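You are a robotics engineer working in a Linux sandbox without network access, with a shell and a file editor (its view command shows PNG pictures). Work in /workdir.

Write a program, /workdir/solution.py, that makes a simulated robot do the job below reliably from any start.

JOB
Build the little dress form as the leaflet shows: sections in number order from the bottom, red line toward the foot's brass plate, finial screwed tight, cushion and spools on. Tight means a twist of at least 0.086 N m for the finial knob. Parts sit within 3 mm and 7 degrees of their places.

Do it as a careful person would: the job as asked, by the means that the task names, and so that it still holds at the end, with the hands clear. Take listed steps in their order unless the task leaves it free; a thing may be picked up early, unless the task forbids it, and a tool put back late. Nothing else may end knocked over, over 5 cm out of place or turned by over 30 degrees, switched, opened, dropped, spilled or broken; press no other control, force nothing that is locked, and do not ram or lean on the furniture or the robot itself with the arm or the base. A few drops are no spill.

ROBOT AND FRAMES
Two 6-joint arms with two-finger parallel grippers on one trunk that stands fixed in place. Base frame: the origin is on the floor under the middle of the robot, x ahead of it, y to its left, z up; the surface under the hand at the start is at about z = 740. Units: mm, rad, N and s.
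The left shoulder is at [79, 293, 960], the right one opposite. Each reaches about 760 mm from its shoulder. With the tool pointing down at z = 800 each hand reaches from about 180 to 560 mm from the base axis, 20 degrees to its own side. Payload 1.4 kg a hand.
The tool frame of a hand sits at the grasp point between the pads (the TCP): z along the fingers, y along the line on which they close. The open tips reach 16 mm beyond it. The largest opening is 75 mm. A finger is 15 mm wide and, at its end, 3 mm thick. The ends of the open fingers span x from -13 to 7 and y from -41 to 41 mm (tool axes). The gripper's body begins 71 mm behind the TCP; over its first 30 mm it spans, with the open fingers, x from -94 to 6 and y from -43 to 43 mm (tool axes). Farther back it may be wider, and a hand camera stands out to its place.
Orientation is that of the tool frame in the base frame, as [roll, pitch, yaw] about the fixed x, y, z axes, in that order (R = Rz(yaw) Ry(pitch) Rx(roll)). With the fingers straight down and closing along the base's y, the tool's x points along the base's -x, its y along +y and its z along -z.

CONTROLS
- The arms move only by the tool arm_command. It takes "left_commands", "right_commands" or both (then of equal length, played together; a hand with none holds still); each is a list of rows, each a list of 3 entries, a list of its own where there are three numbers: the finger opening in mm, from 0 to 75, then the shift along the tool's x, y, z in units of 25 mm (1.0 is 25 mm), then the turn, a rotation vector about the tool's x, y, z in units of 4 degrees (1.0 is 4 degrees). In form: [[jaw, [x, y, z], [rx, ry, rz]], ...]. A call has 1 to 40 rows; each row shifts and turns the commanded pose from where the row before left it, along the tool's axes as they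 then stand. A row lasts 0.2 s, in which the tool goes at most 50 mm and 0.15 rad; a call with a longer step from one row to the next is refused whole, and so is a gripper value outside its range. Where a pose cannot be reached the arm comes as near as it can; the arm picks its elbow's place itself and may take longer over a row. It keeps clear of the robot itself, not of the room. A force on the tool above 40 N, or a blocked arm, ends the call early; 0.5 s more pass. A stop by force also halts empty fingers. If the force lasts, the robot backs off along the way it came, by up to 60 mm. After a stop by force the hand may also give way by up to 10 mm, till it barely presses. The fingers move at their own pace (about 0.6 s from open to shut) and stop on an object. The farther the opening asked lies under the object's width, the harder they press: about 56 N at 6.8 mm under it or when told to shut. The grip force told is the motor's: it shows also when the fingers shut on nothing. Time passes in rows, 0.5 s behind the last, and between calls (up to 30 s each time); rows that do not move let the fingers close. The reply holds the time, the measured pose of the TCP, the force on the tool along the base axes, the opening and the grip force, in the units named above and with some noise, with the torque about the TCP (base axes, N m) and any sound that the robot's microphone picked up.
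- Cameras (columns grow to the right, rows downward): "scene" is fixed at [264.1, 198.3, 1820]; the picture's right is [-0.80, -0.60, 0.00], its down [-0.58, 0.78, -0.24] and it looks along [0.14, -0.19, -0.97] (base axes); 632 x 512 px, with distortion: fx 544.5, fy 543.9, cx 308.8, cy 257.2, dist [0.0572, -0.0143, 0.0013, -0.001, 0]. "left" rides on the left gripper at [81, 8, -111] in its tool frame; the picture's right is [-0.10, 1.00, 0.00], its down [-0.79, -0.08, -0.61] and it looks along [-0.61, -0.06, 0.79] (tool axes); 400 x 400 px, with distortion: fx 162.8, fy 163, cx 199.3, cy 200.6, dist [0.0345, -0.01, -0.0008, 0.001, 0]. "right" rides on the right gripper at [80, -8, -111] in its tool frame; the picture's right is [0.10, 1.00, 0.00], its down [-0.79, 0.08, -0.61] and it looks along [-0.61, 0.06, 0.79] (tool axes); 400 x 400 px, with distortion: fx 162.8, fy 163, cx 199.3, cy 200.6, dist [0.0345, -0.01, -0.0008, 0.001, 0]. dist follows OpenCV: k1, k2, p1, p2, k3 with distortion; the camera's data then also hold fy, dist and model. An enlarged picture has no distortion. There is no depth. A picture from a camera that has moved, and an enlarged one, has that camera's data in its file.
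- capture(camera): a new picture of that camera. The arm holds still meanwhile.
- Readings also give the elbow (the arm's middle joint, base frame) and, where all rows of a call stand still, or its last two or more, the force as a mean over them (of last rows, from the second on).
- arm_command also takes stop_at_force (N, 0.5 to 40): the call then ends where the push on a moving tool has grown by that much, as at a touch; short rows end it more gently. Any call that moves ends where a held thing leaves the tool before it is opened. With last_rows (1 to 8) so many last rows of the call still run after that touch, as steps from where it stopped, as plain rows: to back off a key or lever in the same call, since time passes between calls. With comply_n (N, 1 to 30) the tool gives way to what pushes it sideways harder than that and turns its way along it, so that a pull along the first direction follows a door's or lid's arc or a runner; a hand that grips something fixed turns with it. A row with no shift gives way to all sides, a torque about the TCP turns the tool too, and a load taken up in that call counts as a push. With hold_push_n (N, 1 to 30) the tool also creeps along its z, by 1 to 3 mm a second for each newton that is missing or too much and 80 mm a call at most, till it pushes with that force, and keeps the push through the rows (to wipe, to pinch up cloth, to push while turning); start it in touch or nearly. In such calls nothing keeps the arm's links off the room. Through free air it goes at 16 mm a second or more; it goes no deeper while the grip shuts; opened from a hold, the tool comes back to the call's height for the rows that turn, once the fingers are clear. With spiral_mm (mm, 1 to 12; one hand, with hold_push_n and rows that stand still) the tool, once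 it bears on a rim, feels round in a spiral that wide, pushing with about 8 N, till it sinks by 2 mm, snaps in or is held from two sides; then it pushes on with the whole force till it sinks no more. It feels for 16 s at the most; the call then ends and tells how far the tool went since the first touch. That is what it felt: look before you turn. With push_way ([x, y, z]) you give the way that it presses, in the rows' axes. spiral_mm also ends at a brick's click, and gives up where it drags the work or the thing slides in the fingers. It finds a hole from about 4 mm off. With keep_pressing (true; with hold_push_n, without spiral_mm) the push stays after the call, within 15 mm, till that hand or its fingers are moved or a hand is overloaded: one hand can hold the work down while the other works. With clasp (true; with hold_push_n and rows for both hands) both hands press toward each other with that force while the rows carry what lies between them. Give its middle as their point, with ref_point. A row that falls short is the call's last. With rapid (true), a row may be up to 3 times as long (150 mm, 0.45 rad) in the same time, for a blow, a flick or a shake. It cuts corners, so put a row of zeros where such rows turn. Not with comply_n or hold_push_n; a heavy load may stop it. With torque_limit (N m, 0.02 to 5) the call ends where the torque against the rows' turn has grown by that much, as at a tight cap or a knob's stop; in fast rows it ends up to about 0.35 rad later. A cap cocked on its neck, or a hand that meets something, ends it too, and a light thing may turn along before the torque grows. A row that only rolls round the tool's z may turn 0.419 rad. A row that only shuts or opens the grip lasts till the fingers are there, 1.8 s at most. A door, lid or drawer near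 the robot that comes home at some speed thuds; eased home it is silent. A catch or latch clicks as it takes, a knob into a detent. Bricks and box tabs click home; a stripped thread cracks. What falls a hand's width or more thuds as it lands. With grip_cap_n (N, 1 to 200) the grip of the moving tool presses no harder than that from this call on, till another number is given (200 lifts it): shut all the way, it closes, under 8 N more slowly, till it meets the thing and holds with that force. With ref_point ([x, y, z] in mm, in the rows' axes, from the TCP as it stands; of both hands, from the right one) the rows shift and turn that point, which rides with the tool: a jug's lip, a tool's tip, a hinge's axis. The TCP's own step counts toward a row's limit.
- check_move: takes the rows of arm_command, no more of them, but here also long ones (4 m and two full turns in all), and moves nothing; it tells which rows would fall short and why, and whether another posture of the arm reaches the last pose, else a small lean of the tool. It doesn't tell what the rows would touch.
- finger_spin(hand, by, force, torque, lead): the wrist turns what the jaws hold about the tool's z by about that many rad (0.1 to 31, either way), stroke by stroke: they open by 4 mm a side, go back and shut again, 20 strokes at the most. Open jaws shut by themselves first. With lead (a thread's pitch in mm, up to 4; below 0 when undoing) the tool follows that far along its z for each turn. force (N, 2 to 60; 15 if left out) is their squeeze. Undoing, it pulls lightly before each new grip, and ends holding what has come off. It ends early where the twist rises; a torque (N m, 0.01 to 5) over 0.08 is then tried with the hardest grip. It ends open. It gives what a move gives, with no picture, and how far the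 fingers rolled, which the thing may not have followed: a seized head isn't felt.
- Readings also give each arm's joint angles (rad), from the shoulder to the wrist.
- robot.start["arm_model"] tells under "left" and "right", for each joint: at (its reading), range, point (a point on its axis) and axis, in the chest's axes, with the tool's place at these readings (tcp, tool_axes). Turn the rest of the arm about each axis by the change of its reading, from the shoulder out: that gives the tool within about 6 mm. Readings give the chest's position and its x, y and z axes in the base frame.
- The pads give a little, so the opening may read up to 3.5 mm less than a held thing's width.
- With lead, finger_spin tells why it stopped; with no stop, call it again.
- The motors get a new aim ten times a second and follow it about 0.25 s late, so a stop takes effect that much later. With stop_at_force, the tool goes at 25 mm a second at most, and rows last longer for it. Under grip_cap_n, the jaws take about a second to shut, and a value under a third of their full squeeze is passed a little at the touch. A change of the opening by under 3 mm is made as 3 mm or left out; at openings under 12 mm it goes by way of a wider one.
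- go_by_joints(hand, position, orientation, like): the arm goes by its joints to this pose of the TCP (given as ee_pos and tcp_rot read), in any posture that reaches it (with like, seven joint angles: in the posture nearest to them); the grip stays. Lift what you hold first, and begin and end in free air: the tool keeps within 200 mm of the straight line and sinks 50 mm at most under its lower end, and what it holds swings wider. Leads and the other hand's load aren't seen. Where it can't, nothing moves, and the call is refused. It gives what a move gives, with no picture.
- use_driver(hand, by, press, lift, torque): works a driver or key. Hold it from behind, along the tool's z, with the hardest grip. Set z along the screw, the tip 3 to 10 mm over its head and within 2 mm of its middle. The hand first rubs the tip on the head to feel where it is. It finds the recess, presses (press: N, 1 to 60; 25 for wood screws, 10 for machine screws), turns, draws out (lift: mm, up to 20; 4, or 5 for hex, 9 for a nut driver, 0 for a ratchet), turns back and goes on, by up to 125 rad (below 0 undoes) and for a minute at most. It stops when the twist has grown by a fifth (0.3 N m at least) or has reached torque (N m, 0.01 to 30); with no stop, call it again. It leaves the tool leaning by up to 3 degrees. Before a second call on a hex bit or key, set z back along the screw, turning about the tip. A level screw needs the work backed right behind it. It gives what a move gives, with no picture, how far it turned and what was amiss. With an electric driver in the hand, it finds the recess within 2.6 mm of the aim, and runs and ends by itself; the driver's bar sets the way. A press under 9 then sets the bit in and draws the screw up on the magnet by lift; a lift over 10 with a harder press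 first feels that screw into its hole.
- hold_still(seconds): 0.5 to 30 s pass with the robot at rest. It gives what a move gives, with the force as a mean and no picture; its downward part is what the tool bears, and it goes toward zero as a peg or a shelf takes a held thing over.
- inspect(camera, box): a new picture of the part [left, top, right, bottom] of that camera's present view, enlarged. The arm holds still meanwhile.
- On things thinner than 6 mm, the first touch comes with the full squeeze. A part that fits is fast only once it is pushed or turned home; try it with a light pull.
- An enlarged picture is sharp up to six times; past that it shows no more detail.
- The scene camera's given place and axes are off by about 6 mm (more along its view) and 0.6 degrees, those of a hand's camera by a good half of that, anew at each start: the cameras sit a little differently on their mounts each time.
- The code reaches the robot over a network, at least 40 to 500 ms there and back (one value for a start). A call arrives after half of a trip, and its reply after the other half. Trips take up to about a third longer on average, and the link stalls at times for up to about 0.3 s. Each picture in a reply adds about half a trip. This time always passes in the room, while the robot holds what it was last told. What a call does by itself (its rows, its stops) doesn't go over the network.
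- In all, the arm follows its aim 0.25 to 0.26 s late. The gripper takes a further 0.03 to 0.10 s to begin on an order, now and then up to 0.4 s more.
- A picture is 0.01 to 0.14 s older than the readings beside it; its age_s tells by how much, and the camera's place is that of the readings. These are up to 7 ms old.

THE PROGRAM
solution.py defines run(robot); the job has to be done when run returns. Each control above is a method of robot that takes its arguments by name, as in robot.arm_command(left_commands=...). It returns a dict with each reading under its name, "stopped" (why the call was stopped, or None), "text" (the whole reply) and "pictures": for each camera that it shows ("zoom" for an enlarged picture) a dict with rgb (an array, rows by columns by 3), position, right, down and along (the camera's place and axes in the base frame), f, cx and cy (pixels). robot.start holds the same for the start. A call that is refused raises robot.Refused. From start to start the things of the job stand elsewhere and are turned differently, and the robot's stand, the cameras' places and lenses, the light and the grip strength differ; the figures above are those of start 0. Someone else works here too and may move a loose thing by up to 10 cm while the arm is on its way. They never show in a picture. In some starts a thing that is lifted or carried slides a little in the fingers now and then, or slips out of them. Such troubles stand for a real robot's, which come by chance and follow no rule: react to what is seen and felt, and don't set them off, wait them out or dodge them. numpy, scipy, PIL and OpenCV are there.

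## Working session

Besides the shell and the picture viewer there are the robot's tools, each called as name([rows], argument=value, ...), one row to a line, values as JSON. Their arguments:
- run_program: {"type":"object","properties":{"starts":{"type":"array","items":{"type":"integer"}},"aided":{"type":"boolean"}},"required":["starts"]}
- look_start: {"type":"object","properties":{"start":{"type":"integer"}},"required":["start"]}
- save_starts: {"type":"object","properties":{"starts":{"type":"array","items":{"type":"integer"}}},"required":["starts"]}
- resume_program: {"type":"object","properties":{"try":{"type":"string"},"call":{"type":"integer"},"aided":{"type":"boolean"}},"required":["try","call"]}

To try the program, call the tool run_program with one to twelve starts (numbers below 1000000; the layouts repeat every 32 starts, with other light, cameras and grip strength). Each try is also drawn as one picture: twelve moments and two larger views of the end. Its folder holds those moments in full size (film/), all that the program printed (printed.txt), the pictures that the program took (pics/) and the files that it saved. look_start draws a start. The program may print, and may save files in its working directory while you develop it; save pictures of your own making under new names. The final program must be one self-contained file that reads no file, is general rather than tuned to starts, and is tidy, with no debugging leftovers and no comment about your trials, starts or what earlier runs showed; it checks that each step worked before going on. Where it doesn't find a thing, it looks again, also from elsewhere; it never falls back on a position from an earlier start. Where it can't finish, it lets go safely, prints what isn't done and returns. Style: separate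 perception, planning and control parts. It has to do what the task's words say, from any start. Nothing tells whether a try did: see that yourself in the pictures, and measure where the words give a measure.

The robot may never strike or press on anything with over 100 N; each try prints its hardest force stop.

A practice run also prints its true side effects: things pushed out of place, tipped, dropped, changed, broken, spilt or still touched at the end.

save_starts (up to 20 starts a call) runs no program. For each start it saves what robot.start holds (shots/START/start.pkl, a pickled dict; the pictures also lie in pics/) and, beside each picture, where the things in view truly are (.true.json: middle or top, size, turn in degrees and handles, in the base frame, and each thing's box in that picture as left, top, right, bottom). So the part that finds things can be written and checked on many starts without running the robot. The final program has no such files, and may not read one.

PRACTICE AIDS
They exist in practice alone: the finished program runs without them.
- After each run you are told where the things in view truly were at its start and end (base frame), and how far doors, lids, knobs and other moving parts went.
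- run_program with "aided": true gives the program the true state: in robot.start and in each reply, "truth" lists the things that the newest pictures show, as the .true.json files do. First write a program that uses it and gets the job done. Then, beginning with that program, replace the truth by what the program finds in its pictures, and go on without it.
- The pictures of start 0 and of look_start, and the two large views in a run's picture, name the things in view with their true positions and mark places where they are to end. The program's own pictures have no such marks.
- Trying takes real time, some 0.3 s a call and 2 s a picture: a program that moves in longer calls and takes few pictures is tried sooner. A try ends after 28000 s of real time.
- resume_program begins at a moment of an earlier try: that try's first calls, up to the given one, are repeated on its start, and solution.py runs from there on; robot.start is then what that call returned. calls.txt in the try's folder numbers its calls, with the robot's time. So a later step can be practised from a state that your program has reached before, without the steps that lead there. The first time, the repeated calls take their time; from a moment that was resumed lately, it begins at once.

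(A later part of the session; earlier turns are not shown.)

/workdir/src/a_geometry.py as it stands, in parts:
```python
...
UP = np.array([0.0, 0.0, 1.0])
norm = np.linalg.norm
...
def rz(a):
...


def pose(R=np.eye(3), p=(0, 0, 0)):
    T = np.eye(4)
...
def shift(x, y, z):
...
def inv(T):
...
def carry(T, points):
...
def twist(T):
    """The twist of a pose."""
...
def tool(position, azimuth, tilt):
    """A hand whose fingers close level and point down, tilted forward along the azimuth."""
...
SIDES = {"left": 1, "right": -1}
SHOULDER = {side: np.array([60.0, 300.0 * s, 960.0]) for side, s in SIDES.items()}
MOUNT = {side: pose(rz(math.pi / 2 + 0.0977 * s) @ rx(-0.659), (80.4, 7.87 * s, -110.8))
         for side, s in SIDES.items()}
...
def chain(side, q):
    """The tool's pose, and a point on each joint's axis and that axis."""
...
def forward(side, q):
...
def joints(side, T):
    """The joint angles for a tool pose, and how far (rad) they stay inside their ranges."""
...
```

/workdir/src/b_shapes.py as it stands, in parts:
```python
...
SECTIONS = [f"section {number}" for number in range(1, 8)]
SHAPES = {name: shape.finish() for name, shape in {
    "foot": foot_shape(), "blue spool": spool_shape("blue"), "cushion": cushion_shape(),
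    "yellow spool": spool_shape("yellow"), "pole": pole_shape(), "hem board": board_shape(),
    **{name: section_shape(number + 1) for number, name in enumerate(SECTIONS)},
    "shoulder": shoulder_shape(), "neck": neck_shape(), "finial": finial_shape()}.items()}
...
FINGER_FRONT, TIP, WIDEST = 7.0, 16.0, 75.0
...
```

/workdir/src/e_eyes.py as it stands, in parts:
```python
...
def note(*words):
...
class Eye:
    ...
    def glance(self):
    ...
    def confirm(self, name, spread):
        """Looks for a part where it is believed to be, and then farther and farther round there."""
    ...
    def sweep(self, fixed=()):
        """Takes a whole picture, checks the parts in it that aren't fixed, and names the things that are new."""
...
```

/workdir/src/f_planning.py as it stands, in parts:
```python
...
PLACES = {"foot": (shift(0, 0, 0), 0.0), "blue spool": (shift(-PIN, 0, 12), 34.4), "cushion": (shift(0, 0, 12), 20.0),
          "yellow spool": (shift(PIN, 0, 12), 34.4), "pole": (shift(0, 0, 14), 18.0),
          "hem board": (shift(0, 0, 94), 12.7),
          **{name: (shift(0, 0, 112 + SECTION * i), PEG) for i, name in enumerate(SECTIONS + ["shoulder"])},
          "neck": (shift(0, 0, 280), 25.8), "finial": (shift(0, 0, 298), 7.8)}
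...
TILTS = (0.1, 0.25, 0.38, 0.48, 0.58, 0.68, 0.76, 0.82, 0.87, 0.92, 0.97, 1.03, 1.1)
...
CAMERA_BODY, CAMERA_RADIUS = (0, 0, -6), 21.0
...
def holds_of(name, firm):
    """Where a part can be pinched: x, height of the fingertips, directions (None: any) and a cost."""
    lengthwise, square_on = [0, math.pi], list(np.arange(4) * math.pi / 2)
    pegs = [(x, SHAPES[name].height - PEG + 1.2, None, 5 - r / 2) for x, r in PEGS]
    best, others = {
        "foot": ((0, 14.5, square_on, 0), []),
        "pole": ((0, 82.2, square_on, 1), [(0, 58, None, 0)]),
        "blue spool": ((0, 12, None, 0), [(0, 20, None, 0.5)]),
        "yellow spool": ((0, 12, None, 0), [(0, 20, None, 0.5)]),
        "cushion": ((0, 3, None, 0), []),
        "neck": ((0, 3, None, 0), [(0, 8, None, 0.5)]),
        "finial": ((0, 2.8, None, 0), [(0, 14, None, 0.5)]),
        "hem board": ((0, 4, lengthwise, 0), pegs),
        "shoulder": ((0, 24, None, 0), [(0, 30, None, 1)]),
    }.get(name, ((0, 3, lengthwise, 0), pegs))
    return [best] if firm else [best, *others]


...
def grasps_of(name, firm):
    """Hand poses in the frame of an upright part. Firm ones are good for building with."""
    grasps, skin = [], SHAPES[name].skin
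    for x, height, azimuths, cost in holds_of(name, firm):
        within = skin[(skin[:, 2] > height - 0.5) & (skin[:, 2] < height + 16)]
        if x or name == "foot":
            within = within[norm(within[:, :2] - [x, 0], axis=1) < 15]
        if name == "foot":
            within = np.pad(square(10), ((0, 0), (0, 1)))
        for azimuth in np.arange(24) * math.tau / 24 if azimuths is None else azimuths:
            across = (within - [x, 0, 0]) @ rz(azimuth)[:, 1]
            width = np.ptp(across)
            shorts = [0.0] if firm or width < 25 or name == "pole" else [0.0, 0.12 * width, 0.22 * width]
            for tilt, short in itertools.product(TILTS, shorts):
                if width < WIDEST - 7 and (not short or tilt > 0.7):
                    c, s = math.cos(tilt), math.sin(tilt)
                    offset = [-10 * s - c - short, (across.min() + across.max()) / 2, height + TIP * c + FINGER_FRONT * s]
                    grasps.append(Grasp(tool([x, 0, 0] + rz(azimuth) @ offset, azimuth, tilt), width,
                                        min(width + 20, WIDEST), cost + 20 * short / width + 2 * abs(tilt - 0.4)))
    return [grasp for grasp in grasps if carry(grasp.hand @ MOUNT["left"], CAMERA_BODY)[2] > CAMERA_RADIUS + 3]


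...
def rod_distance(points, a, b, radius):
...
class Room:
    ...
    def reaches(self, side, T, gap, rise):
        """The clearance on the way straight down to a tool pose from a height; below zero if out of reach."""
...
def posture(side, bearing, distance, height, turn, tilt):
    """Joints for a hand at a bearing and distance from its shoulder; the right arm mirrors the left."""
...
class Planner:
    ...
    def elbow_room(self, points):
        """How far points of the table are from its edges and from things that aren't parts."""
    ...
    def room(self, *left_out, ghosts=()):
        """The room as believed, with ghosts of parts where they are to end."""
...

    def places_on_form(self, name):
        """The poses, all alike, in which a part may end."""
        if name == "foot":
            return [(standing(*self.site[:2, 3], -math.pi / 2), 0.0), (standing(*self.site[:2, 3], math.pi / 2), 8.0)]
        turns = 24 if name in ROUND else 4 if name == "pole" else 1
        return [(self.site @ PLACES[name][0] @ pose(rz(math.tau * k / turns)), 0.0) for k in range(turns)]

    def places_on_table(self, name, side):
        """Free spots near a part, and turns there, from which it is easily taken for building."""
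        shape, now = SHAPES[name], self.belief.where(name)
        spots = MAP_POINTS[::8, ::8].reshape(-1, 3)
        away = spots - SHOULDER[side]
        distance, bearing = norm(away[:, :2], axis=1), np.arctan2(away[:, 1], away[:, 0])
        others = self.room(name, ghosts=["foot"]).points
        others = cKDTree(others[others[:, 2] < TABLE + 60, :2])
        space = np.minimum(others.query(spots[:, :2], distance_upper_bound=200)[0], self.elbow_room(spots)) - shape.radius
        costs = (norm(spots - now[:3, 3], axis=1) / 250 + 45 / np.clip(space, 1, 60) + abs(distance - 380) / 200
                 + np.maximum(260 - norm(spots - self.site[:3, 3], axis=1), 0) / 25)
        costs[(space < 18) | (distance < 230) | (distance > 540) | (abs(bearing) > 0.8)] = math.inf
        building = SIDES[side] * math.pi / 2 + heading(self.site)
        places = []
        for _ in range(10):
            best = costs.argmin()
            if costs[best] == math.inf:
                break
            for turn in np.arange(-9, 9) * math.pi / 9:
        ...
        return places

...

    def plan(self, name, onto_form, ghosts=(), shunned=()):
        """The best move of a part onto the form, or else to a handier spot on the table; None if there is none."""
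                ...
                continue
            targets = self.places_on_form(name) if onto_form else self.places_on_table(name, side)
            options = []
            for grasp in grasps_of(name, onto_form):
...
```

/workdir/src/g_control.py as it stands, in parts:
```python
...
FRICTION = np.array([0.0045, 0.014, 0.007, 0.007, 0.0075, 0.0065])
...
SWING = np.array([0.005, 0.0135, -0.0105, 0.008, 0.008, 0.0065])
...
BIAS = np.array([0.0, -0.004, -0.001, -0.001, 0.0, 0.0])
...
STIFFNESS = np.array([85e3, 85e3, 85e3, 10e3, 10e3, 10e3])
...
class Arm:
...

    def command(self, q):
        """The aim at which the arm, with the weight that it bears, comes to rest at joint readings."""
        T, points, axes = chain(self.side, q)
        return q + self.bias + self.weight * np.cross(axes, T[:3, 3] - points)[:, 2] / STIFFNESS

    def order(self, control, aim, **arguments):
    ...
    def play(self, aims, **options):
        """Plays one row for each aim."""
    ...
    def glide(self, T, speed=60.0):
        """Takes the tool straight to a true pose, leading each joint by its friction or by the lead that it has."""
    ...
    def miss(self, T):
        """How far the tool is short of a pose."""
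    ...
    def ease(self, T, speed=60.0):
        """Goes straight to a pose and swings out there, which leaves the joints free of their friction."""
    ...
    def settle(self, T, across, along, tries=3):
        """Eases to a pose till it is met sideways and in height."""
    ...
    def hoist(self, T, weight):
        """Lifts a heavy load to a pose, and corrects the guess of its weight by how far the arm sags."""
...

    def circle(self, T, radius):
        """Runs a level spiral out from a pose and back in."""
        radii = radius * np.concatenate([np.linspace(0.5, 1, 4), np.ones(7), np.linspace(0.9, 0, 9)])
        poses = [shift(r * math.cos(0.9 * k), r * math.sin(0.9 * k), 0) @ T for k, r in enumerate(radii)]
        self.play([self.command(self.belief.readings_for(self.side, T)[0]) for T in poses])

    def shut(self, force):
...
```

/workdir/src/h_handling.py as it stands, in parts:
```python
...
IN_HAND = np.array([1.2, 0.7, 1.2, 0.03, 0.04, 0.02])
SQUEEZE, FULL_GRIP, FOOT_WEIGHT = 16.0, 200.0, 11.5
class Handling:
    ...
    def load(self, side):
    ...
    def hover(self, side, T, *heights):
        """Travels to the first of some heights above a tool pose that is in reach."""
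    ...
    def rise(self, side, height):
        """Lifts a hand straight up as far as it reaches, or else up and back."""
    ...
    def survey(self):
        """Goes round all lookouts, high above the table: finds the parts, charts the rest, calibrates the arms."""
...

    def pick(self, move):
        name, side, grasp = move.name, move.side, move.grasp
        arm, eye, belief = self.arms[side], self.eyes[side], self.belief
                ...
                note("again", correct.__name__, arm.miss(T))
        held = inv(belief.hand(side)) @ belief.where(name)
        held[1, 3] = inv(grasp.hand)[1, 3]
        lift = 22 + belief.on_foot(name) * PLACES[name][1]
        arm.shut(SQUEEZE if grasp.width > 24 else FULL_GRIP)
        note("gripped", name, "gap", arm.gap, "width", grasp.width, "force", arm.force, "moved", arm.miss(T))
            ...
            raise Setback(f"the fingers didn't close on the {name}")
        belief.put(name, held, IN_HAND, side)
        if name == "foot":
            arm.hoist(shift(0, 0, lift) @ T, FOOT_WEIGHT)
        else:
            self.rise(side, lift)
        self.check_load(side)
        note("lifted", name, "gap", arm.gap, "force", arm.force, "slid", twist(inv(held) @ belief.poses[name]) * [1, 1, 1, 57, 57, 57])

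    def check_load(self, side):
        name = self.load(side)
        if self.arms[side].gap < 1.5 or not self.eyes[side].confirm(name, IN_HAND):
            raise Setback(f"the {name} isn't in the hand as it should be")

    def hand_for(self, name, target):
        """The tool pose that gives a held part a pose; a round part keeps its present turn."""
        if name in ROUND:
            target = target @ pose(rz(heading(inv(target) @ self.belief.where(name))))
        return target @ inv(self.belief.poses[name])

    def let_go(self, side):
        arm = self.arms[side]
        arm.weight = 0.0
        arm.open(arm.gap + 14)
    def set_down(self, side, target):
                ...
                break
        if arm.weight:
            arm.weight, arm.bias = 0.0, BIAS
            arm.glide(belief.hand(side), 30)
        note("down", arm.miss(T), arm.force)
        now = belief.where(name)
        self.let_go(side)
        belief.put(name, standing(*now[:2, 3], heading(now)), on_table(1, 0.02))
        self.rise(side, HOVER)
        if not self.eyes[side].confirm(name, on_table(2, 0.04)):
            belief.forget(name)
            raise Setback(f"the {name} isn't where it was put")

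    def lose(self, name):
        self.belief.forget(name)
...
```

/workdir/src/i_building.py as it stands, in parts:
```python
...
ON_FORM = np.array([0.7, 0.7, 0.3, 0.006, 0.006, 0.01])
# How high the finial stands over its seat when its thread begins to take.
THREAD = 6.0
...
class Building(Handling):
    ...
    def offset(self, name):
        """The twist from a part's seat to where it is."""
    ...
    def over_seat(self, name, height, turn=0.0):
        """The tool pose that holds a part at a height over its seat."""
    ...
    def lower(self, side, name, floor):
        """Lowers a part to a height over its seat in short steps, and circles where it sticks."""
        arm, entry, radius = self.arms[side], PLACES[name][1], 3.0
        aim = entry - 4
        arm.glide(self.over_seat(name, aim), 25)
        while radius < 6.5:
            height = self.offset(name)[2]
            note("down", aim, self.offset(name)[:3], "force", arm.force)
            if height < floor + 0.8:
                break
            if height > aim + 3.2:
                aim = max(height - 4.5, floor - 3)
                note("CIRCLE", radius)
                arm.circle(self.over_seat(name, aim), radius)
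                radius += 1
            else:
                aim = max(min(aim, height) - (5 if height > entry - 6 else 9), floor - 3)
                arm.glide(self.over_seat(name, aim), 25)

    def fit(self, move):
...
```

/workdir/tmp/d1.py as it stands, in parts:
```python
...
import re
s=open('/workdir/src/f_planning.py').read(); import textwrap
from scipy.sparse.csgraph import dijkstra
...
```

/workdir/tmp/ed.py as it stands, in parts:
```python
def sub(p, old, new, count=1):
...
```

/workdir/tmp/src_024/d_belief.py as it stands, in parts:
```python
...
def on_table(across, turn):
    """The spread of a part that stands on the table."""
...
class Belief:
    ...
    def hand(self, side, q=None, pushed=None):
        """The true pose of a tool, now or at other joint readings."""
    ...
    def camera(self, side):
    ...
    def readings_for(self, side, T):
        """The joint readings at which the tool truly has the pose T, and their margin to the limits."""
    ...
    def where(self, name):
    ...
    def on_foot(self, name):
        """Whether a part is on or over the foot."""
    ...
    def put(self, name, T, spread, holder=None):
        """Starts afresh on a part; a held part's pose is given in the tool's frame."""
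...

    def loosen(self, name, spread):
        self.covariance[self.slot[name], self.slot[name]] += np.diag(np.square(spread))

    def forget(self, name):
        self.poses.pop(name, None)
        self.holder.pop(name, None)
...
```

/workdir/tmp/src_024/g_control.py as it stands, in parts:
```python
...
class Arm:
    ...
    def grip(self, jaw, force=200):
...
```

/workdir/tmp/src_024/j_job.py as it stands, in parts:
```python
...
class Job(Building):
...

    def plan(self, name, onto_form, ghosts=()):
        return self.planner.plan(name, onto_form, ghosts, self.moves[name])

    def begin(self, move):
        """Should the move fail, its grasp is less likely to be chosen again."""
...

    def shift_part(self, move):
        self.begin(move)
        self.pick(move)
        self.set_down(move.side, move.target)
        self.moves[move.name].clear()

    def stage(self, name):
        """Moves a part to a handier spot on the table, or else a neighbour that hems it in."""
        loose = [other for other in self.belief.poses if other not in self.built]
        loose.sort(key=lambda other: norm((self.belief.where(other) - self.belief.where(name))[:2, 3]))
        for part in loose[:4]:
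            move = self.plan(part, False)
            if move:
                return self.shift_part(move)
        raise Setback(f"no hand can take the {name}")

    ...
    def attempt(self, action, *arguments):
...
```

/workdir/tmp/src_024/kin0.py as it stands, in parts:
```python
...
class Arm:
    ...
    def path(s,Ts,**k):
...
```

```bash
cd /workdir && grep -h -B6 "DROPPED" runs/024_start*/log.txt | grep -E "DROPPED|SETBACK|STOPPED|lifted|TEXT" | cut -c1-220; grep -l "DROPPED" runs/02[45]_start*/log.txt; grep -h "SETBACK" runs/025_start*/log.txt | cut -c1-150; python3 - <<'E'
import sys; sys.path.insert(0,'src')
from g_control import *
def lag(r,t,w=11.5):
    c,s=math.cos(t),math.sin(t)
    T=tool([60+r-10*s-c,300,740+14.5+16*c+7*s+22],0,t); q,m=joints('left',T)
    T,points,axes=chain('left',q)
    a=q+BIAS+w*np.cross(axes,T[:3,3]-points)[:,2]/STIFFNESS - FRICTION*[0,1,1,-1,0,0]
    return int(norm(forward('left',a)[:3,3]-T[:3,3])) if m>0.02 else None
for r in (450,500,520,535,550,570,590,606,630,650): print(r,[(t,lag(r,t)) for t in (0.1,0.25,0.38,0.48,0.58,0.68,0.76)])
E
```

```text
[c468 p199 t872] SETBACK the section 1 isn't in the hand as it should be 
[c469 p199 t873] DROPPED section 1 
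[c547 p250 t1076] SETBACK stopped in row 11 (right hand): the held thing left the tool; the commanded pose is now the measured one 
[c548 p250 t1077] DROPPED neck 
[c732 p303 t1472] SETBACK the section 7 isn't in the hand as it should be 
[c733 p303 t1473] DROPPED section 7 
runs/024_start3/log.txt
runs/024_start6/log.txt
runs/024_start7/log.txt
[c152 p74 t224] SETBACK the foot isn't where it was 
[c177 p84 t262] SETBACK stopped in row 6 (left hand): the arm was blocked; the commanded pose is now the measured one 
[c179 p84 t267] SETBACK stopped in row 14 (left hand): the arm was blocked; the commanded pose is now the measured one 
[c173 p90 t216] SETBACK stopped in row 6 (right hand): the arm was blocked; the commanded pose is now the measured one 
[c175 p90 t221] SETBACK stopped in row 13 (right hand): the arm was blocked; the commanded pose is now the measured one 
450 [(0.1, 45), (0.25, 52), (0.38, 62), (0.48, 70), (0.58, 78), (0.68, 86), (0.76, 91)]
500 [(0.1, 52), (0.25, 59), (0.38, 69), (0.48, 77), (0.58, 85), (0.68, 93), (0.76, 99)]
520 [(0.1, None), (0.25, 62), (0.38, 72), (0.48, 80), (0.58, 88), (0.68, 96), (0.76, 102)]
535 [(0.1, None), (0.25, 64), (0.38, 74), (0.48, 82), (0.58, 91), (0.68, 99), (0.76, 105)]
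550 [(0.1, None), (0.25, None), (0.38, 76), (0.48, 84), (0.58, 93), (0.68, 101), (0.76, 107)]
570 [(0.1, None), (0.25, None), (0.38, 79), (0.48, 87), (0.58, 96), (0.68, 104), (0.76, 111)]
590 [(0.1, None), (0.25, None), (0.38, None), (0.48, 90), (0.58, 99), (0.68, 108), (0.76, 114)]
606 [(0.1, None), (0.25, None), (0.38, None), (0.48, 92), (0.58, 102), (0.68, 111), (0.76, 117)]
630 [(0.1, None), (0.25, None), (0.38, None), (0.48, None), (0.58, 105), (0.68, 115), (0.76, 122)]
650 [(0.1, None), (0.25, None), (0.38, None), (0.48, None), (0.58, None), (0.68, 118), (0.76, 125)]
```

```bash
cd /workdir && cp -r src tmp/src_025 && python3 - <<'E'
import sys; sys.path.insert(0,'tmp')
from ed import sub
# pole yaw
sub('d_belief.py','''    def loosen(self, name, spread):
        self.covariance''','''    def loosen(self, name, spread):
        """Allows for a part having moved. The pole's turn, which hardly shows, is kept by fingers and socket."""
        if name == "pole" and (name in self.holder or self.on_foot(name)):
            spread = spread * [1, 1, 1, 1, 1, 0]
        self.covariance''')
# wiggle
sub('g_control.py','''    def command(self, q):
        """The aim at which the arm, with the weight that it bears, comes to rest at joint readings."""
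        T, points, axes = chain(self.side, q)
        return q + self.bias + self.weight * np.cross(axes, T[:3, 3] - points)[:, 2] / STIFFNESS
''','''    def command(self, q, push=0.0):
        """The aim at which the arm rests at joint readings, bearing its load and pressing down with a force."""
        T, points, axes = chain(self.side, q)
        return q + self.bias + (self.weight - push) * np.cross(axes, T[:3, 3] - points)[:, 2] / STIFFNESS
''')
sub('g_control.py','''    def circle(self, T, radius):
        """Runs a level spiral out from a pose and back in."""
        radii = radius * np.concatenate([np.linspace(0.5, 1, 4), np.ones(7), np.linspace(0.9, 0, 9)])
        poses = [shift(r * math.cos(0.9 * k), r * math.sin(0.9 * k), 0) @ T for k, r in enumerate(radii)]
        self.play([self.command(self.belief.readings_for(self.side, T)[0]) for T in poses])
''','''    def wiggle(self, poses, push):
        """Goes through poses with swinging joints, which keeps friction away, and at the last presses down."""
        path = [self.belief.readings_for(self.side, T)[0] for T in poses]
        aims = [self.command(q) for q in path] + [self.command(path[-1], push * min(k / 5, 1)) for k in range(8)]
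        sizes = [1.9] * (len(aims) - 2) + [1.1, 0.0]
        self.play([aim + size * (-1) ** k * SWING for k, (aim, size) in enumerate(zip(aims, sizes)) for _ in range(2)])

    def relax(self):
        """Stays in place, neither pressing nor bearing anything."""
        self.weight, self.bias = 0.0, BIAS if self.weight else self.bias
        self.glide(self.belief.hand(self.side))
''')
sub('i_building.py','''        """Lowers a part to a height over its seat in short steps, and circles where it sticks."""
        arm, entry, radius = self.arms[side], PLACES[name][1], 3.0
        aim = entry - 4
        arm.glide(self.over_seat(name, aim), 25)
        while radius < 6.5:
            height = self.offset(name)[2]
            note("down", aim, self.offset(name)[:3], "force", arm.force)
            if height < floor + 0.8:
                break
            if height > aim + 3.2:
                aim = max(height - 4.5, floor - 3)
                note("CIRCLE", radius)
                arm.circle(self.over_seat(name, aim), radius)
                radius += 1
            else:
                aim = max(min(aim, height) - (5 if height > entry - 6 else 9), floor - 3)
                arm.glide(self.over_seat(name, aim), 25)
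''','''        """Wiggles a part in at its entry, and on down to a height over its seat."""
        arm, entry = self.arms[side], PLACES[name][1]
        height, stuck = self.offset(name)[2], 0
        while height > floor + 0.8 and stuck < 2:
            aim = floor - 0.5 if height < entry - 5 else max(entry - 2.5, floor - 0.5)
            heights = np.linspace(height, aim, int(abs(height - aim) / 2.2) + 2)[1:]
            arm.wiggle([self.over_seat(name, h) for h in heights], PUSH)
            stuck += self.offset(name)[2] > height - 1.5
            height = self.offset(name)[2]
            note("down", aim, self.offset(name)[:3], "force", arm.force)
        arm.relax()
''')
sub('i_building.py','''# How high the finial stands''','''# How hard a part is pressed home.
PUSH = 3.0
# How high the finial stands''')
# grip / slide / release
sub('h_handling.py','''    def pick(self, move):
        name, side, grasp''','''    def grip(self, move):
        """Brings the fingers round a part, by sight, and closes them."""
        name, side, grasp''')
sub('h_handling.py','''        held = inv(belief.hand(side)) @ belief.where(name)
        held[1, 3] = inv(grasp.hand)[1, 3]
        lift = 22 + belief.on_foot(name) * PLACES[name][1]
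''','''        held = inv(T) @ shift(*arm.miss(T)) @ belief.where(name)
        held[1, 3] = inv(grasp.hand)[1, 3]
''')
sub('h_handling.py','''        belief.put(name, held, IN_HAND, side)
        if name == "foot":
            arm.hoist(shift(0, 0, lift) @ T, FOOT_WEIGHT)
        else:
            self.rise(side, lift)
        self.check_load(side)
        note("lifted", name, "gap", arm.gap, "force", arm.force, "slid", twist(inv(held) @ belief.poses[name]) * [1, 1, 1, 57, 57, 57])
''','''        belief.put(name, held, IN_HAND, side)

    def pick(self, move):
        name, side = move.name, move.side
        self.grip(move)
        if name == "foot":
            self.arms[side].hoist(shift(0, 0, 22) @ self.belief.hand(side), FOOT_WEIGHT)
        else:
            self.rise(side, 22 + self.belief.on_foot(name) * PLACES[name][1])
        self.check_load(side)
        note("lifted", name, "gap", self.arms[side].gap, "force", self.arms[side].force, "slid", twist(move.grasp.hand @ self.belief.poses[name]) * [1, 1, 1, 57, 57, 57])

    def slide(self, move):
        """Draws the foot over the felt where it is too far out to be lifted; the arm takes half of its weight."""
        arm = self.arms[move.side]
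        self.grip(move)
        arm.weight = FOOT_WEIGHT / 2
        for T in (self.belief.hand(move.side), move.target @ move.grasp.hand):
            arm.glide(T, 40)
        note("slid", arm.miss(T), arm.force)
        self.release(move.side)
''')
sub('h_handling.py','''        if arm.weight:
            arm.weight, arm.bias = 0.0, BIAS
            arm.glide(belief.hand(side), 30)
        note("down", arm.miss(T), arm.force)
        now = belief.where(name)
''','''        note("down", arm.miss(T), arm.force)
        self.release(side)

    def release(self, side):
        """Leaves a held part standing on the table."""
        belief, name = self.belief, self.load(side)
        if name == "foot":
            self.arms[side].relax()
        now = belief.where(name)
''')
# planner
sub('f_planning.py','''            for tilt, short in itertools.product(TILTS, shorts):''','''            for tilt, short in itertools.product(TILTS[:4] if firm and name == "foot" else TILTS, shorts):''')
sub('f_planning.py','''    """Hand poses in the frame of an upright part. Firm ones are good for building with."""''','''    """Hand poses in the frame of an upright part. Firm ones are good for building with, and for lifting the foot."""''')
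sub('f_planning.py','''[(0, 20, None, 0.5)]),
        "yellow spool": ((0, 12, None, 0), [(0, 20, None, 0.5)]),
        "cushion": ((0, 3, None, 0), []),
        "neck": ((0, 3, None, 0), [(0, 8, None, 0.5)]),
        "finial": ((0, 2.8, None, 0), [(0, 14, None, 0.5)]),''','''[(0, 18, None, 0.5), (0, 24, None, 1.5)]),
        "yellow spool": ((0, 12, None, 0), [(0, 18, None, 0.5), (0, 24, None, 1.5)]),
        "cushion": ((0, 3, None, 0), [(0, 7, None, 1.5)]),
        "neck": ((0, 3, None, 0), [(0, 7, None, 0.5), (0, 11, None, 1.5)]),
        "finial": ((0, 2.8, None, 0), [(0, 14, None, 0.5)]),''')
sub('f_planning.py','''[(0, 30, None, 1)]),''','''[(0, 30, None, 1), (0, 37, None, 2)]),''')
sub('f_planning.py','''    def places_on_table(self, name, side):
        """Free spots near a part, and turns there, from which it is easily taken for building."""
''','''    def places_inward(self, name, side):
        """Poses nearer to a shoulder to which a part can be slid without meeting anything."""
        shape, now = SHAPES[name], self.belief.where(name)
        inward = (SHOULDER[side] - now[:3, 3]) * [1, 1, 0]
        others, places = cKDTree(self.room(name).points[:, :2]), []
        for length, swing in itertools.product((90, 60, 35), (0, 0.4, -0.4, 0.8, -0.8)):
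            step = rz(swing) @ inward * length / norm(inward)
            swept = np.vstack([carry(now, shape.vertices) + step * share for share in np.linspace(0.2, 1, 9)])
            if norm(inward) > 540 and others.query(swept[:, :2])[0].min() > 10 and self.elbow_room(swept).min() > 5:
                places.append((shift(*step) @ now, abs(swing) + 60 / length))
        return places

    def places_on_table(self, name, side, away_from=None):
        """Free spots near a part, and turns there, from which it is easily taken for building."""
''')
sub('f_planning.py','''        costs[(space < 18)''','''        if away_from:
            costs[norm(spots - self.belief.where(away_from)[:3, 3], axis=1) < 230] = math.inf
        costs[(space < 18)''')
sub('f_planning.py','''    def plan(self, name, onto_form, ghosts=(), shunned=()):''','''    def plan(self, name, onto_form, ghosts=(), shunned=(), away_from=None):''')
sub('f_planning.py','''            targets = self.places_on_form(name) if onto_form else self.places_on_table(name, side)
''','''            targets = (self.places_on_form(name) if onto_form else self.places_inward(name, side) if name == "foot"
                       else self.places_on_table(name, side, away_from))
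''')
sub('f_planning.py','''    def places_on_form(self, name):''','''    def neighbours(self, name):
        """The parts that lie near a part or near the hand's way to it, nearest first."""
        now = self.belief.where(name)[:3, 3]
        inward = min(((shoulder - now) * [1, 1, 0] for shoulder in SHOULDER.values()), key=norm)
        gaps = {other: rod_distance(T[None, :3, 3], now, now + inward * 90 / norm(inward), SHAPES[other].radius)[0]
                for other, T in self.belief.poses.items() if other != name}
        return sorted((other for other in gaps if gaps[other] < SHAPES[name].radius + 45), key=gaps.get)

    def places_on_form(self, name):''')
sub('j_job.py','''    def plan(self, name, onto_form, ghosts=()):
        return self.planner.plan(name, onto_form, ghosts, self.moves[name])
''','''    def plan(self, name, onto_form, ghosts=(), away_from=None):
        return self.planner.plan(name, onto_form, ghosts, self.moves[name], away_from)
''')
sub('j_job.py','''        loose = [other for other in self.belief.poses if other not in self.built]
        loose.sort(key=lambda other: norm((self.belief.where(other) - self.belief.where(name))[:2, 3]))
        for part in loose[:4]:
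            move = self.plan(part, False)
            if move:
                return self.shift_part(move)
''','''        for part in [name] + [other for other in self.planner.neighbours(name) if other not in self.built]:
            move = self.plan(part, False, away_from=None if part == name else name)
            if move:
                return self.shift_part(move, sliding=part == "foot")
''')
sub('j_job.py','''    def shift_part(self, move):
        self.begin(move)
        self.pick(move)
        self.set_down(move.side, move.target)
''','''    def shift_part(self, move, sliding=False):
        self.begin(move)
        if sliding:
            self.slide(move)
        else:
            self.pick(move)
            self.set_down(move.side, move.target)
''')
E
cat > tmp/main_exp.py <<'E'
def truth_of(r, key):
    ts = [t for t in r.last_truth if key in t['name']]
    return [(t['centre'], t['yaw'], t['tilt']) for t in ts]
def camera_test(job, r):
    side = 'left'; arm = job.arms[side]
    for tilt in (1.0, 1.15, 1.3):
        best = None
        for b in np.linspace(-0.7, 0.7, 15):
            for d in (520, 560, 600, 640, 680):
                q = posture(side, b, d, 740 + 60, 0, tilt); T = forward(side, q); cam = carry(T @ MOUNT[side], CAMERA_BODY)
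                pts = job.planner.room().points
                c = min(norm(pts[:, :2] - cam[:2], axis=1).min(), norm(pts[:, :2] - T[:2, 3], axis=1).min(), job.planner.elbow_room(cam))
                if joints(side, T)[1] > 0.1 and (best is None or c > best[0]): best = (c, T)
        T = best[1]; cam = carry(T @ MOUNT[side], CAMERA_BODY); T = shift(0, 0, 740 + 45 - cam[2]) @ T
        job.hover(side, T, 10); arm.ease(T)
        for k in range(1, 24):
            arm.glide(shift(0, 0, -2.5 * k) @ T, 25)
            C = job.belief.camera(side); note('CAM', tilt, best[0], 'want', 45 - 2.5 * k, 'body', carry(C, CAMERA_BODY)[2] - 740, 'optic', C[2, 3] - 740, 'tcp', job.belief.hand(side)[2, 3] - 740, arm.force)
            if carry(C, CAMERA_BODY)[2] - 740 > 45 - 2.5 * k + 12: break
        job.rise(side, 60)
def drag_test(job, r, name, key, tilt, beyond):
    now = job.belief.where(name); side = min(SIDES, key=lambda s: norm(SHOULDER[s][:2] - now[:2, 3])); arm = job.arms[side]
    out = (now[:3, 3] - SHOULDER[side]) * [1, 1, 0]; az = math.atan2(out[1], out[0]); out /= norm(out)
    top = {'cushion': 20, 'neck': 18, 'hem board': 18}.get(name, 21)
    for roll in (1.57, -1.57):
        T = tool(now[:3, 3] + out * beyond + UP * (top + 2.5), az, tilt) @ pose(rz(roll)) @ shift(0, 0, -TIP)
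        c = job.planner.room(name).reaches(side, T, 0, 30)
        if c > 3: break
    else:
        return note('DRAG no room', name)
    arm.jaw = 0.0
    job.hover(side, T, 40); job.eyes[side].confirm(name, on_table(1.5, 0.04)); before = truth_of(r, key)
    arm.settle(shift(0, 0, 14) @ T, 2, 3); arm.glide(T, 25)
    arm.weight = -2.5; arm.glide(T, 25); f0 = arm.force; m0 = arm.miss(T)
    arm.glide(shift(*-out * 45) @ T, 30); f1 = arm.force; m1 = arm.miss(shift(*-out * 45) @ T)
    arm.relax(); job.rise(side, 45); arm.jaw = WIDEST; job.eyes[side].glance()
    note('DRAG', name, tilt, beyond, 'r', norm((now[:3, 3] - SHOULDER[side])[:2]), before, '->', truth_of(r, key), f0, m0, f1, m1)
    job.eyes[side].sweep()
def dev_main(job, r):
    job.survey()
    def guarded(f, *a):
        try: f(job, r, *a)
        except Setback as e: note('SETBACK', str(e)); job.arms[job.busy].weight = 0; job.attempt(job.rise, job.busy, 45)
    guarded(camera_test)
    names = dict(zip(['hem board'] + SECTIONS + ['neck', 'cushion'], ['hem bo', 'hem se', 'hip', 'seat', 'belly', 'waist', 'rib', 'bust', 'neck', 'cushion']))
    far = sorted((n for n in names if n in job.belief.poses), key=lambda n: -min(norm(SHOULDER[s][:2] - job.belief.where(n)[:2, 3]) for s in SIDES))
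    for k, n in enumerate(list(dict.fromkeys(far[:4] + ['neck', 'cushion']))):
        if n in job.belief.poses: guarded(drag_test, n, names[n], 1.0, 21 if n == 'cushion' else 5)
    job.attempt(job.park)
E
python3 tmp/build.py tmp/main_exp.py
```

```text
2350 lines
```

run_program(starts=[3,14], aided=true)

```text
start 3: the program ran to its end; ended at 238 s after 185 calls; force stops 0; side effects: none; picture: runs/026_start3/film.png
truly, at the start (base frame, mm): iron foot middle [473.0, -121.0, 763.0], turned -87.0 degrees; pin cushion ring middle [590.0, -11.0, 750.0], turned -105.0 degrees; turned pole middle [739.0, 58.0, 786.0], turned -126.0 degrees; hem board middle [403.0, -332.0, 753.0], turned 91.0 degrees; hem section middle [366.0, -479.0, 754.0], turned -23.0 degrees; hip section middle [311.0, 114.0, 754.0], turned -38.0 degrees; seat section middle [334.0, -80.0, 755.0], turned 131.0 degrees; belly section middle [710.0, 131.0, 754.0], turned -136.0 degrees; waist section middle [750.0, -506.0, 754.0], turned 40.0 degrees; rib section middle [477.0, 243.0, 754.0], turned -160.0 degrees; bust section middle [321.0, -269.0, 754.0], turned 82.0 degrees; shoulder section middle [473.0, 70.0, 763.0], turned -38.0 degrees; neck piece middle [591.0, -153.0, 749.0], turned -49.0 degrees; short thread spool middle [475.0, -415.0, 756.0], turned -46.0 degrees; short thread spool middle [524.0, -502.0, 756.0], turned -40.0 degrees; finial knob middle [603.0, -307.0, 754.0], turned -12.0 degrees
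truly, at the end (base frame, mm): iron foot middle [473.0, -121.0, 763.0], turned -87.0 degrees; pin cushion ring middle [590.0, -11.0, 750.0], turned -105.0 degrees; turned pole middle [739.0, 58.0, 786.0], turned -126.0 degrees; hem board middle [403.0, -332.0, 753.0], turned 91.0 degrees; hem section middle [366.0, -479.0, 754.0], turned -23.0 degrees; hip section middle [311.0, 114.0, 754.0], turned -38.0 degrees; seat section middle [334.0, -80.0, 755.0], turned 131.0 degrees; belly section middle [710.0, 131.0, 754.0], turned -136.0 degrees; waist section middle [716.0, -495.0, 755.0], turned 35.0 degrees; rib section middle [477.0, 243.0, 754.0], turned -160.0 degrees; bust section middle [321.0, -269.0, 754.0], turned 82.0 degrees; shoulder section middle [473.0, 70.0, 763.0], turned -38.0 degrees; neck piece middle [591.0, -153.0, 749.0], turned -49.0 degrees; short thread spool middle [475.0, -415.0, 756.0], turned -46.0 degrees; short thread spool middle [524.0, -502.0, 756.0], turned -40.0 degrees; finial knob middle [603.0, -307.0, 754.0], turned -12.0 degrees
IndexError: tuple index out of range

start 14: the program ran to its end; ended at 248 s after 180 calls; force stops 0; side effects: none; picture: runs/026_start14/film.png
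truly, at the start (base frame, mm): iron foot middle [565.0, -91.0, 763.0], turned -85.0 degrees; pin cushion ring middle [709.0, 20.0, 750.0], turned 130.0 degrees; turned pole middle [701.0, -64.0, 786.0], turned 27.0 degrees; hem board middle [392.0, 5.0, 753.0], turned -146.0 degrees; hem section middle [651.0, -505.0, 754.0], turned 38.0 degrees; hip section middle [408.0, -108.0, 754.0], turned 14.0 degrees; seat section middle [409.0, -219.0, 754.0], turned 25.0 degrees; belly section middle [530.0, 296.0, 754.0], turned -25.0 degrees; waist section middle [344.0, -436.0, 754.0], turned -35.0 degrees; rib section middle [373.0, 225.0, 754.0], turned -125.0 degrees; bust section middle [664.0, -263.0, 754.0], turned -40.0 degrees; shoulder section middle [487.0, 102.0, 763.0], turned 168.0 degrees; neck piece middle [636.0, -412.0, 749.0], turned -24.0 degrees; short thread spool middle [445.0, -327.0, 756.0], turned 73.0 degrees; short thread spool middle [550.0, -300.0, 756.0], turned -135.0 degrees; finial knob middle [319.0, -235.0, 754.0], turned 41.0 degrees
truly, at the end (base frame, mm): iron foot middle [565.0, -91.0, 763.0], turned -85.0 degrees; pin cushion ring middle [681.0, 34.0, 750.0], turned 127.0 degrees; turned pole middle [701.0, -64.0, 786.0], turned 27.0 degrees; hem board middle [392.0, 5.0, 753.0], turned -146.0 degrees; hem section middle [651.0, -505.0, 754.0], turned 38.0 degrees; hip section middle [408.0, -108.0, 754.0], turned 14.0 degrees; seat section middle [409.0, -219.0, 754.0], turned 25.0 degrees; belly section middle [530.0, 296.0, 754.0], turned -25.0 degrees; waist section middle [344.0, -436.0, 754.0], turned -35.0 degrees; rib section middle [373.0, 225.0, 754.0], turned -125.0 degrees; bust section middle [664.0, -263.0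, 754.0], turned -40.0 degrees; shoulder section middle [487.0, 102.0, 763.0], turned 168.0 degrees; neck piece middle [636.0, -412.0, 749.0], turned -24.0 degrees; short thread spool middle [445.0, -327.0, 756.0], turned 73.0 degrees; short thread spool middle [550.0, -300.0, 756.0], turned -135.0 degrees; finial knob middle [319.0, -235.0, 754.0], turned 41.0 degrees
IndexError: tuple index out of range
```

```bash
cd /workdir && for s in 3 14; do grep -E "CAM|DRAG|SETBACK|STOPPED" runs/026_start$s/log.txt | cut -c1-260 | awk '!/CAM/ || NR%2==0'; grep -A16 CRASH runs/026_start$s/log.txt | tail -12; done
```

```text
[c113 p62 t125] CAM 1.00 67.23 want 40.00 body 40.75 optic 41.23 tcp 47.04 [-6.   1.   0.8] 
[c115 p62 t127] CAM 1.00 67.23 want 35.00 body 37.77 optic 38.28 tcp 44.60 [-0.1 -0.2  0.3] 
[c117 p62 t129] CAM 1.00 67.23 want 30.00 body 30.46 optic 30.95 tcp 36.85 [-2.2 -0.6  1.1] 
[c119 p62 t131] CAM 1.00 67.23 want 25.00 body 27.15 optic 27.65 tcp 33.85 [-1.8 -0.2  0.9] 
[c121 p62 t133] CAM 1.00 67.23 want 20.00 body 18.99 optic 19.48 tcp 25.18 [-1.6 -0.2  1.3] 
[c123 p62 t136] CAM 1.00 67.23 want 15.00 body 17.27 optic 17.80 tcp 24.70 [ 0.4 -0.4  0.6] 
[c125 p62 t138] CAM 1.00 67.23 want 10.00 body 15.32 optic 15.88 tcp 23.42 [-2.4  0.4  1.6] 
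[c127 p62 t140] CAM 1.00 67.23 want 5.00 body 14.04 optic 14.58 tcp 21.55 [-4.1 -0.4  5.7] 
[c129 p62 t142] CAM 1.00 67.23 want 0.00 body 14.31 optic 14.85 tcp 21.72 [-6.6  0.7  6.9] 
[c135 p62 t154] CAM 1.15 67.23 want 40.00 body 41.33 optic 42.71 tcp 69.27 [-2.9  0.2  1.2] 
[c137 p62 t157] CAM 1.15 67.23 want 35.00 body 36.89 optic 38.31 tcp 65.62 [-0.1  0.5 -0.1] 
[c139 p62 t159] CAM 1.15 67.23 want 30.00 body 31.42 optic 32.85 tcp 60.23 [-2.1 -1.   1.1] 
[c141 p62 t161] CAM 1.15 67.23 want 25.00 body 24.37 optic 25.73 tcp 51.61 [-2.  -0.4  0.6] 
[c143 p62 t163] CAM 1.15 67.23 want 20.00 body 21.40 optic 22.81 tcp 49.81 [-3.4  0.5  0.6] 
[c145 p62 t165] CAM 1.15 67.23 want 15.00 body 17.03 optic 18.41 tcp 44.88 [-0.8  0.7  1.1] 
[c147 p62 t167] CAM 1.15 67.23 want 10.00 body 16.47 optic 17.89 tcp 45.41 [-1.8  0.3  3.6] 
[c149 p62 t169] CAM 1.15 67.23 want 5.00 body 16.95 optic 18.39 tcp 46.18 [-4.5  0.5  6. ] 
[c155 p62 t181] CAM 1.30 67.23 want 42.50 body 48.08 optic 50.39 tcp 98.58 [-2.6  0.8  1. ] 
[c157 p62 t183] CAM 1.30 67.23 want 37.50 body 37.03 optic 39.23 tcp 84.68 [-2.8 -0.5  1.5] 
[c159 p62 t186] CAM 1.30 67.23 want 32.50 body 34.48 optic 36.74 tcp 83.65 [-1.7  0.2  1.2] 
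[c161 p62 t187] CAM 1.30 67.23 want 27.50 body 28.43 optic 30.69 tcp 77.58 [-1.2  0.7  0.5] 
[c163 p62 t190] CAM 1.30 67.23 want 22.50 body 25.54 optic 27.83 tcp 75.38 [0.1 1.1 1.6] 
[c165 p62 t192] CAM 1.30 67.23 want 17.50 body 19.04 optic 21.29 tcp 67.81 [-2.8  0.4  1.3] 
[c167 p62 t195] CAM 1.30 67.23 want 12.50 body 18.21 optic 20.50 tcp 68.15 [-0.6  0.9  1. ] 
[c169 p62 t196] CAM 1.30 67.23 want 7.50 body 18.39 optic 20.73 tcp 69.44 [-5.2  0.3  4.9] 
    note('DRAG', name, tilt, beyond, 'r', norm((now[:3, 3] - SHOULDER[side])[:2]), before, '->', truth_of(r, key), f0, m0, f1, m1)
    if n in job.belief.poses: guarded(drag_test, n, names[n], 1.0, 21 if n == 'cushion' else 5)
                              ~~~~~~~^^^^^^^^^^^^^^^^^^^^^^^^^^^^^^^^^^^^^^^^^^^^^^^^^^^^^^^^^^
  File "solution.py", line 2343, in guarded
    try: f(job, r, *a)
         ~^^^^^^^^^^^^
  File "solution.py", line 2338, in drag_test
    note('DRAG', name, tilt, beyond, 'r', norm((now[:3, 3] - SHOULDER[side])[:2]), before, '->', truth_of(r, key), f0, m0, f1, m1)
    ~~~~^^^^^^^^^^^^^^^^^^^^^^^^^^^^^^^^^^^^^^^^^^^^^^^^^^^^^^^^^^^^^^^^^^^^^^^^^^^^^^^^^^^^^^^^^^^^^^^^^^^^^^^^^^^^^^^^^^^^^^^^^^
  File "solution.py", line 2219, in _note
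    print('[c%d p%d t%.0f]' % (r.n, r.pic, r.t), *[_fmt(w) for w in words], extra, file=DEV['out'], flush=True)
                                                   ~~~~^^^
  File "solution.py", line 2213, in _fmt
[c114 p63 t143] CAM 1.00 52.98449 want 40.00 body 39.25 optic 39.69 tcp 44.42 [-1.8 -1.  -0.4] 
[c116 p63 t146] CAM 1.00 52.98449 want 35.00 body 39.04 optic 39.58 tcp 46.62 [-0.6  0.6  0.9] 
[c118 p63 t148] CAM 1.00 52.98449 want 30.00 body 29.70 optic 30.16 tcp 35.28 [-1.7  0.2  0.8] 
[c120 p63 t151] CAM 1.00 52.98449 want 25.00 body 29.66 optic 30.20 tcp 37.07 [ 0.9 -0.1  1. ] 
[c122 p63 t153] CAM 1.00 52.98449 want 20.00 body 21.34 optic 21.81 tcp 27.06 [-0.6  0.6  1.1] 
[c124 p63 t155] CAM 1.00 52.98449 want 15.00 body 17.48 optic 18.01 tcp 24.76 [-3.3  0.4  0.3] 
[c126 p63 t158] CAM 1.00 52.98449 want 10.00 body 15.28 optic 15.79 tcp 22.22 [-1.2  0.6  3.1] 
[c128 p63 t160] CAM 1.00 52.98449 want 5.00 body 14.01 optic 14.51 tcp 20.54 [-5.6  1.1  7.3] 
[c130 p63 t162] CAM 1.00 52.98449 want 0.00 body 13.81 optic 14.27 tcp 19.50 [-6.5  0.4  8.5] 
[c136 p63 t175] CAM 1.15 49.48449 want 40.00 body 46.58 optic 47.96 tcp 73.35 [-1.1  0.2  0.5] 
[c138 p63 t177] CAM 1.15 49.48449 want 35.00 body 37.99 optic 39.36 tcp 64.62 [-1.3 -0.6  0.6] 
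[c140 p63 t180] CAM 1.15 49.48449 want 30.00 body 32.83 optic 34.18 tcp 58.85 [-1.3  0.4  0.3] 
[c142 p63 t182] CAM 1.15 49.48449 want 25.00 body 28.72 optic 30.13 tcp 56.14 [-0.3  0.3 -0.1] 
[c144 p63 t185] CAM 1.15 49.48449 want 20.00 body 22.38 optic 23.72 tcp 48.34 [-1.4  0.   1.1] 
[c146 p63 t187] CAM 1.15 49.48449 want 15.00 body 19.63 optic 21.03 tcp 46.86 [-1.1 -0.9  0.8] 
[c148 p63 t190] CAM 1.15 49.48449 want 10.00 body 17.33 optic 18.70 tcp 43.96 [-4.4  1.1  5.1] 
[c150 p63 t192] CAM 1.15 49.48449 want 5.00 body 17.53 optic 18.93 tcp 44.70 [-4.5  1.4  7.5] 
[c156 p63 t205] CAM 1.30 45.499992 want 40.00 body 44.18 optic 46.40 tcp 90.50 [-1.2  0.5  1. ] 
[c158 p63 t207] CAM 1.30 45.499992 want 35.00 body 38.19 optic 40.39 tcp 83.85 [-1.7  0.5  1.5] 
[c160 p63 t209] CAM 1.30 45.499992 want 30.00 body 33.38 optic 35.61 tcp 79.94 [-2.1 -0.1  0.1] 
[c162 p63 t212] CAM 1.30 45.499992 want 25.00 body 28.48 optic 30.67 tcp 73.77 [-0.8  0.6  1.1] 
[c164 p63 t214] CAM 1.30 45.499992 want 20.00 body 23.64 optic 25.87 tcp 70.08 [-2.2  1.3  0.8] 
[c166 p63 t216] CAM 1.30 45.499992 want 15.00 body 20.65 optic 22.90 tcp 67.38 [-2.6 -0.3  1.6] 
[c168 p63 t218] CAM 1.30 45.499992 want 10.00 body 20.03 optic 22.30 tcp 67.36 [-4.7  0.7  6.4] 
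    note('DRAG', name, tilt, beyond, 'r', norm((now[:3, 3] - SHOULDER[side])[:2]), before, '->', truth_of(r, key), f0, m0, f1, m1)
    if n in job.belief.poses: guarded(drag_test, n, names[n], 1.0, 21 if n == 'cushion' else 5)
                              ~~~~~~~^^^^^^^^^^^^^^^^^^^^^^^^^^^^^^^^^^^^^^^^^^^^^^^^^^^^^^^^^^
  File "solution.py", line 2343, in guarded
    try: f(job, r, *a)
         ~^^^^^^^^^^^^
  File "solution.py", line 2338, in drag_test
    note('DRAG', name, tilt, beyond, 'r', norm((now[:3, 3] - SHOULDER[side])[:2]), before, '->', truth_of(r, key), f0, m0, f1, m1)
    ~~~~^^^^^^^^^^^^^^^^^^^^^^^^^^^^^^^^^^^^^^^^^^^^^^^^^^^^^^^^^^^^^^^^^^^^^^^^^^^^^^^^^^^^^^^^^^^^^^^^^^^^^^^^^^^^^^^^^^^^^^^^^^
  File "solution.py", line 2219, in _note
    print('[c%d p%d t%.0f]' % (r.n, r.pic, r.t), *[_fmt(w) for w in words], extra, file=DEV['out'], flush=True)
                                                   ~~~~^^^
  File "solution.py", line 2213, in _fmt
```

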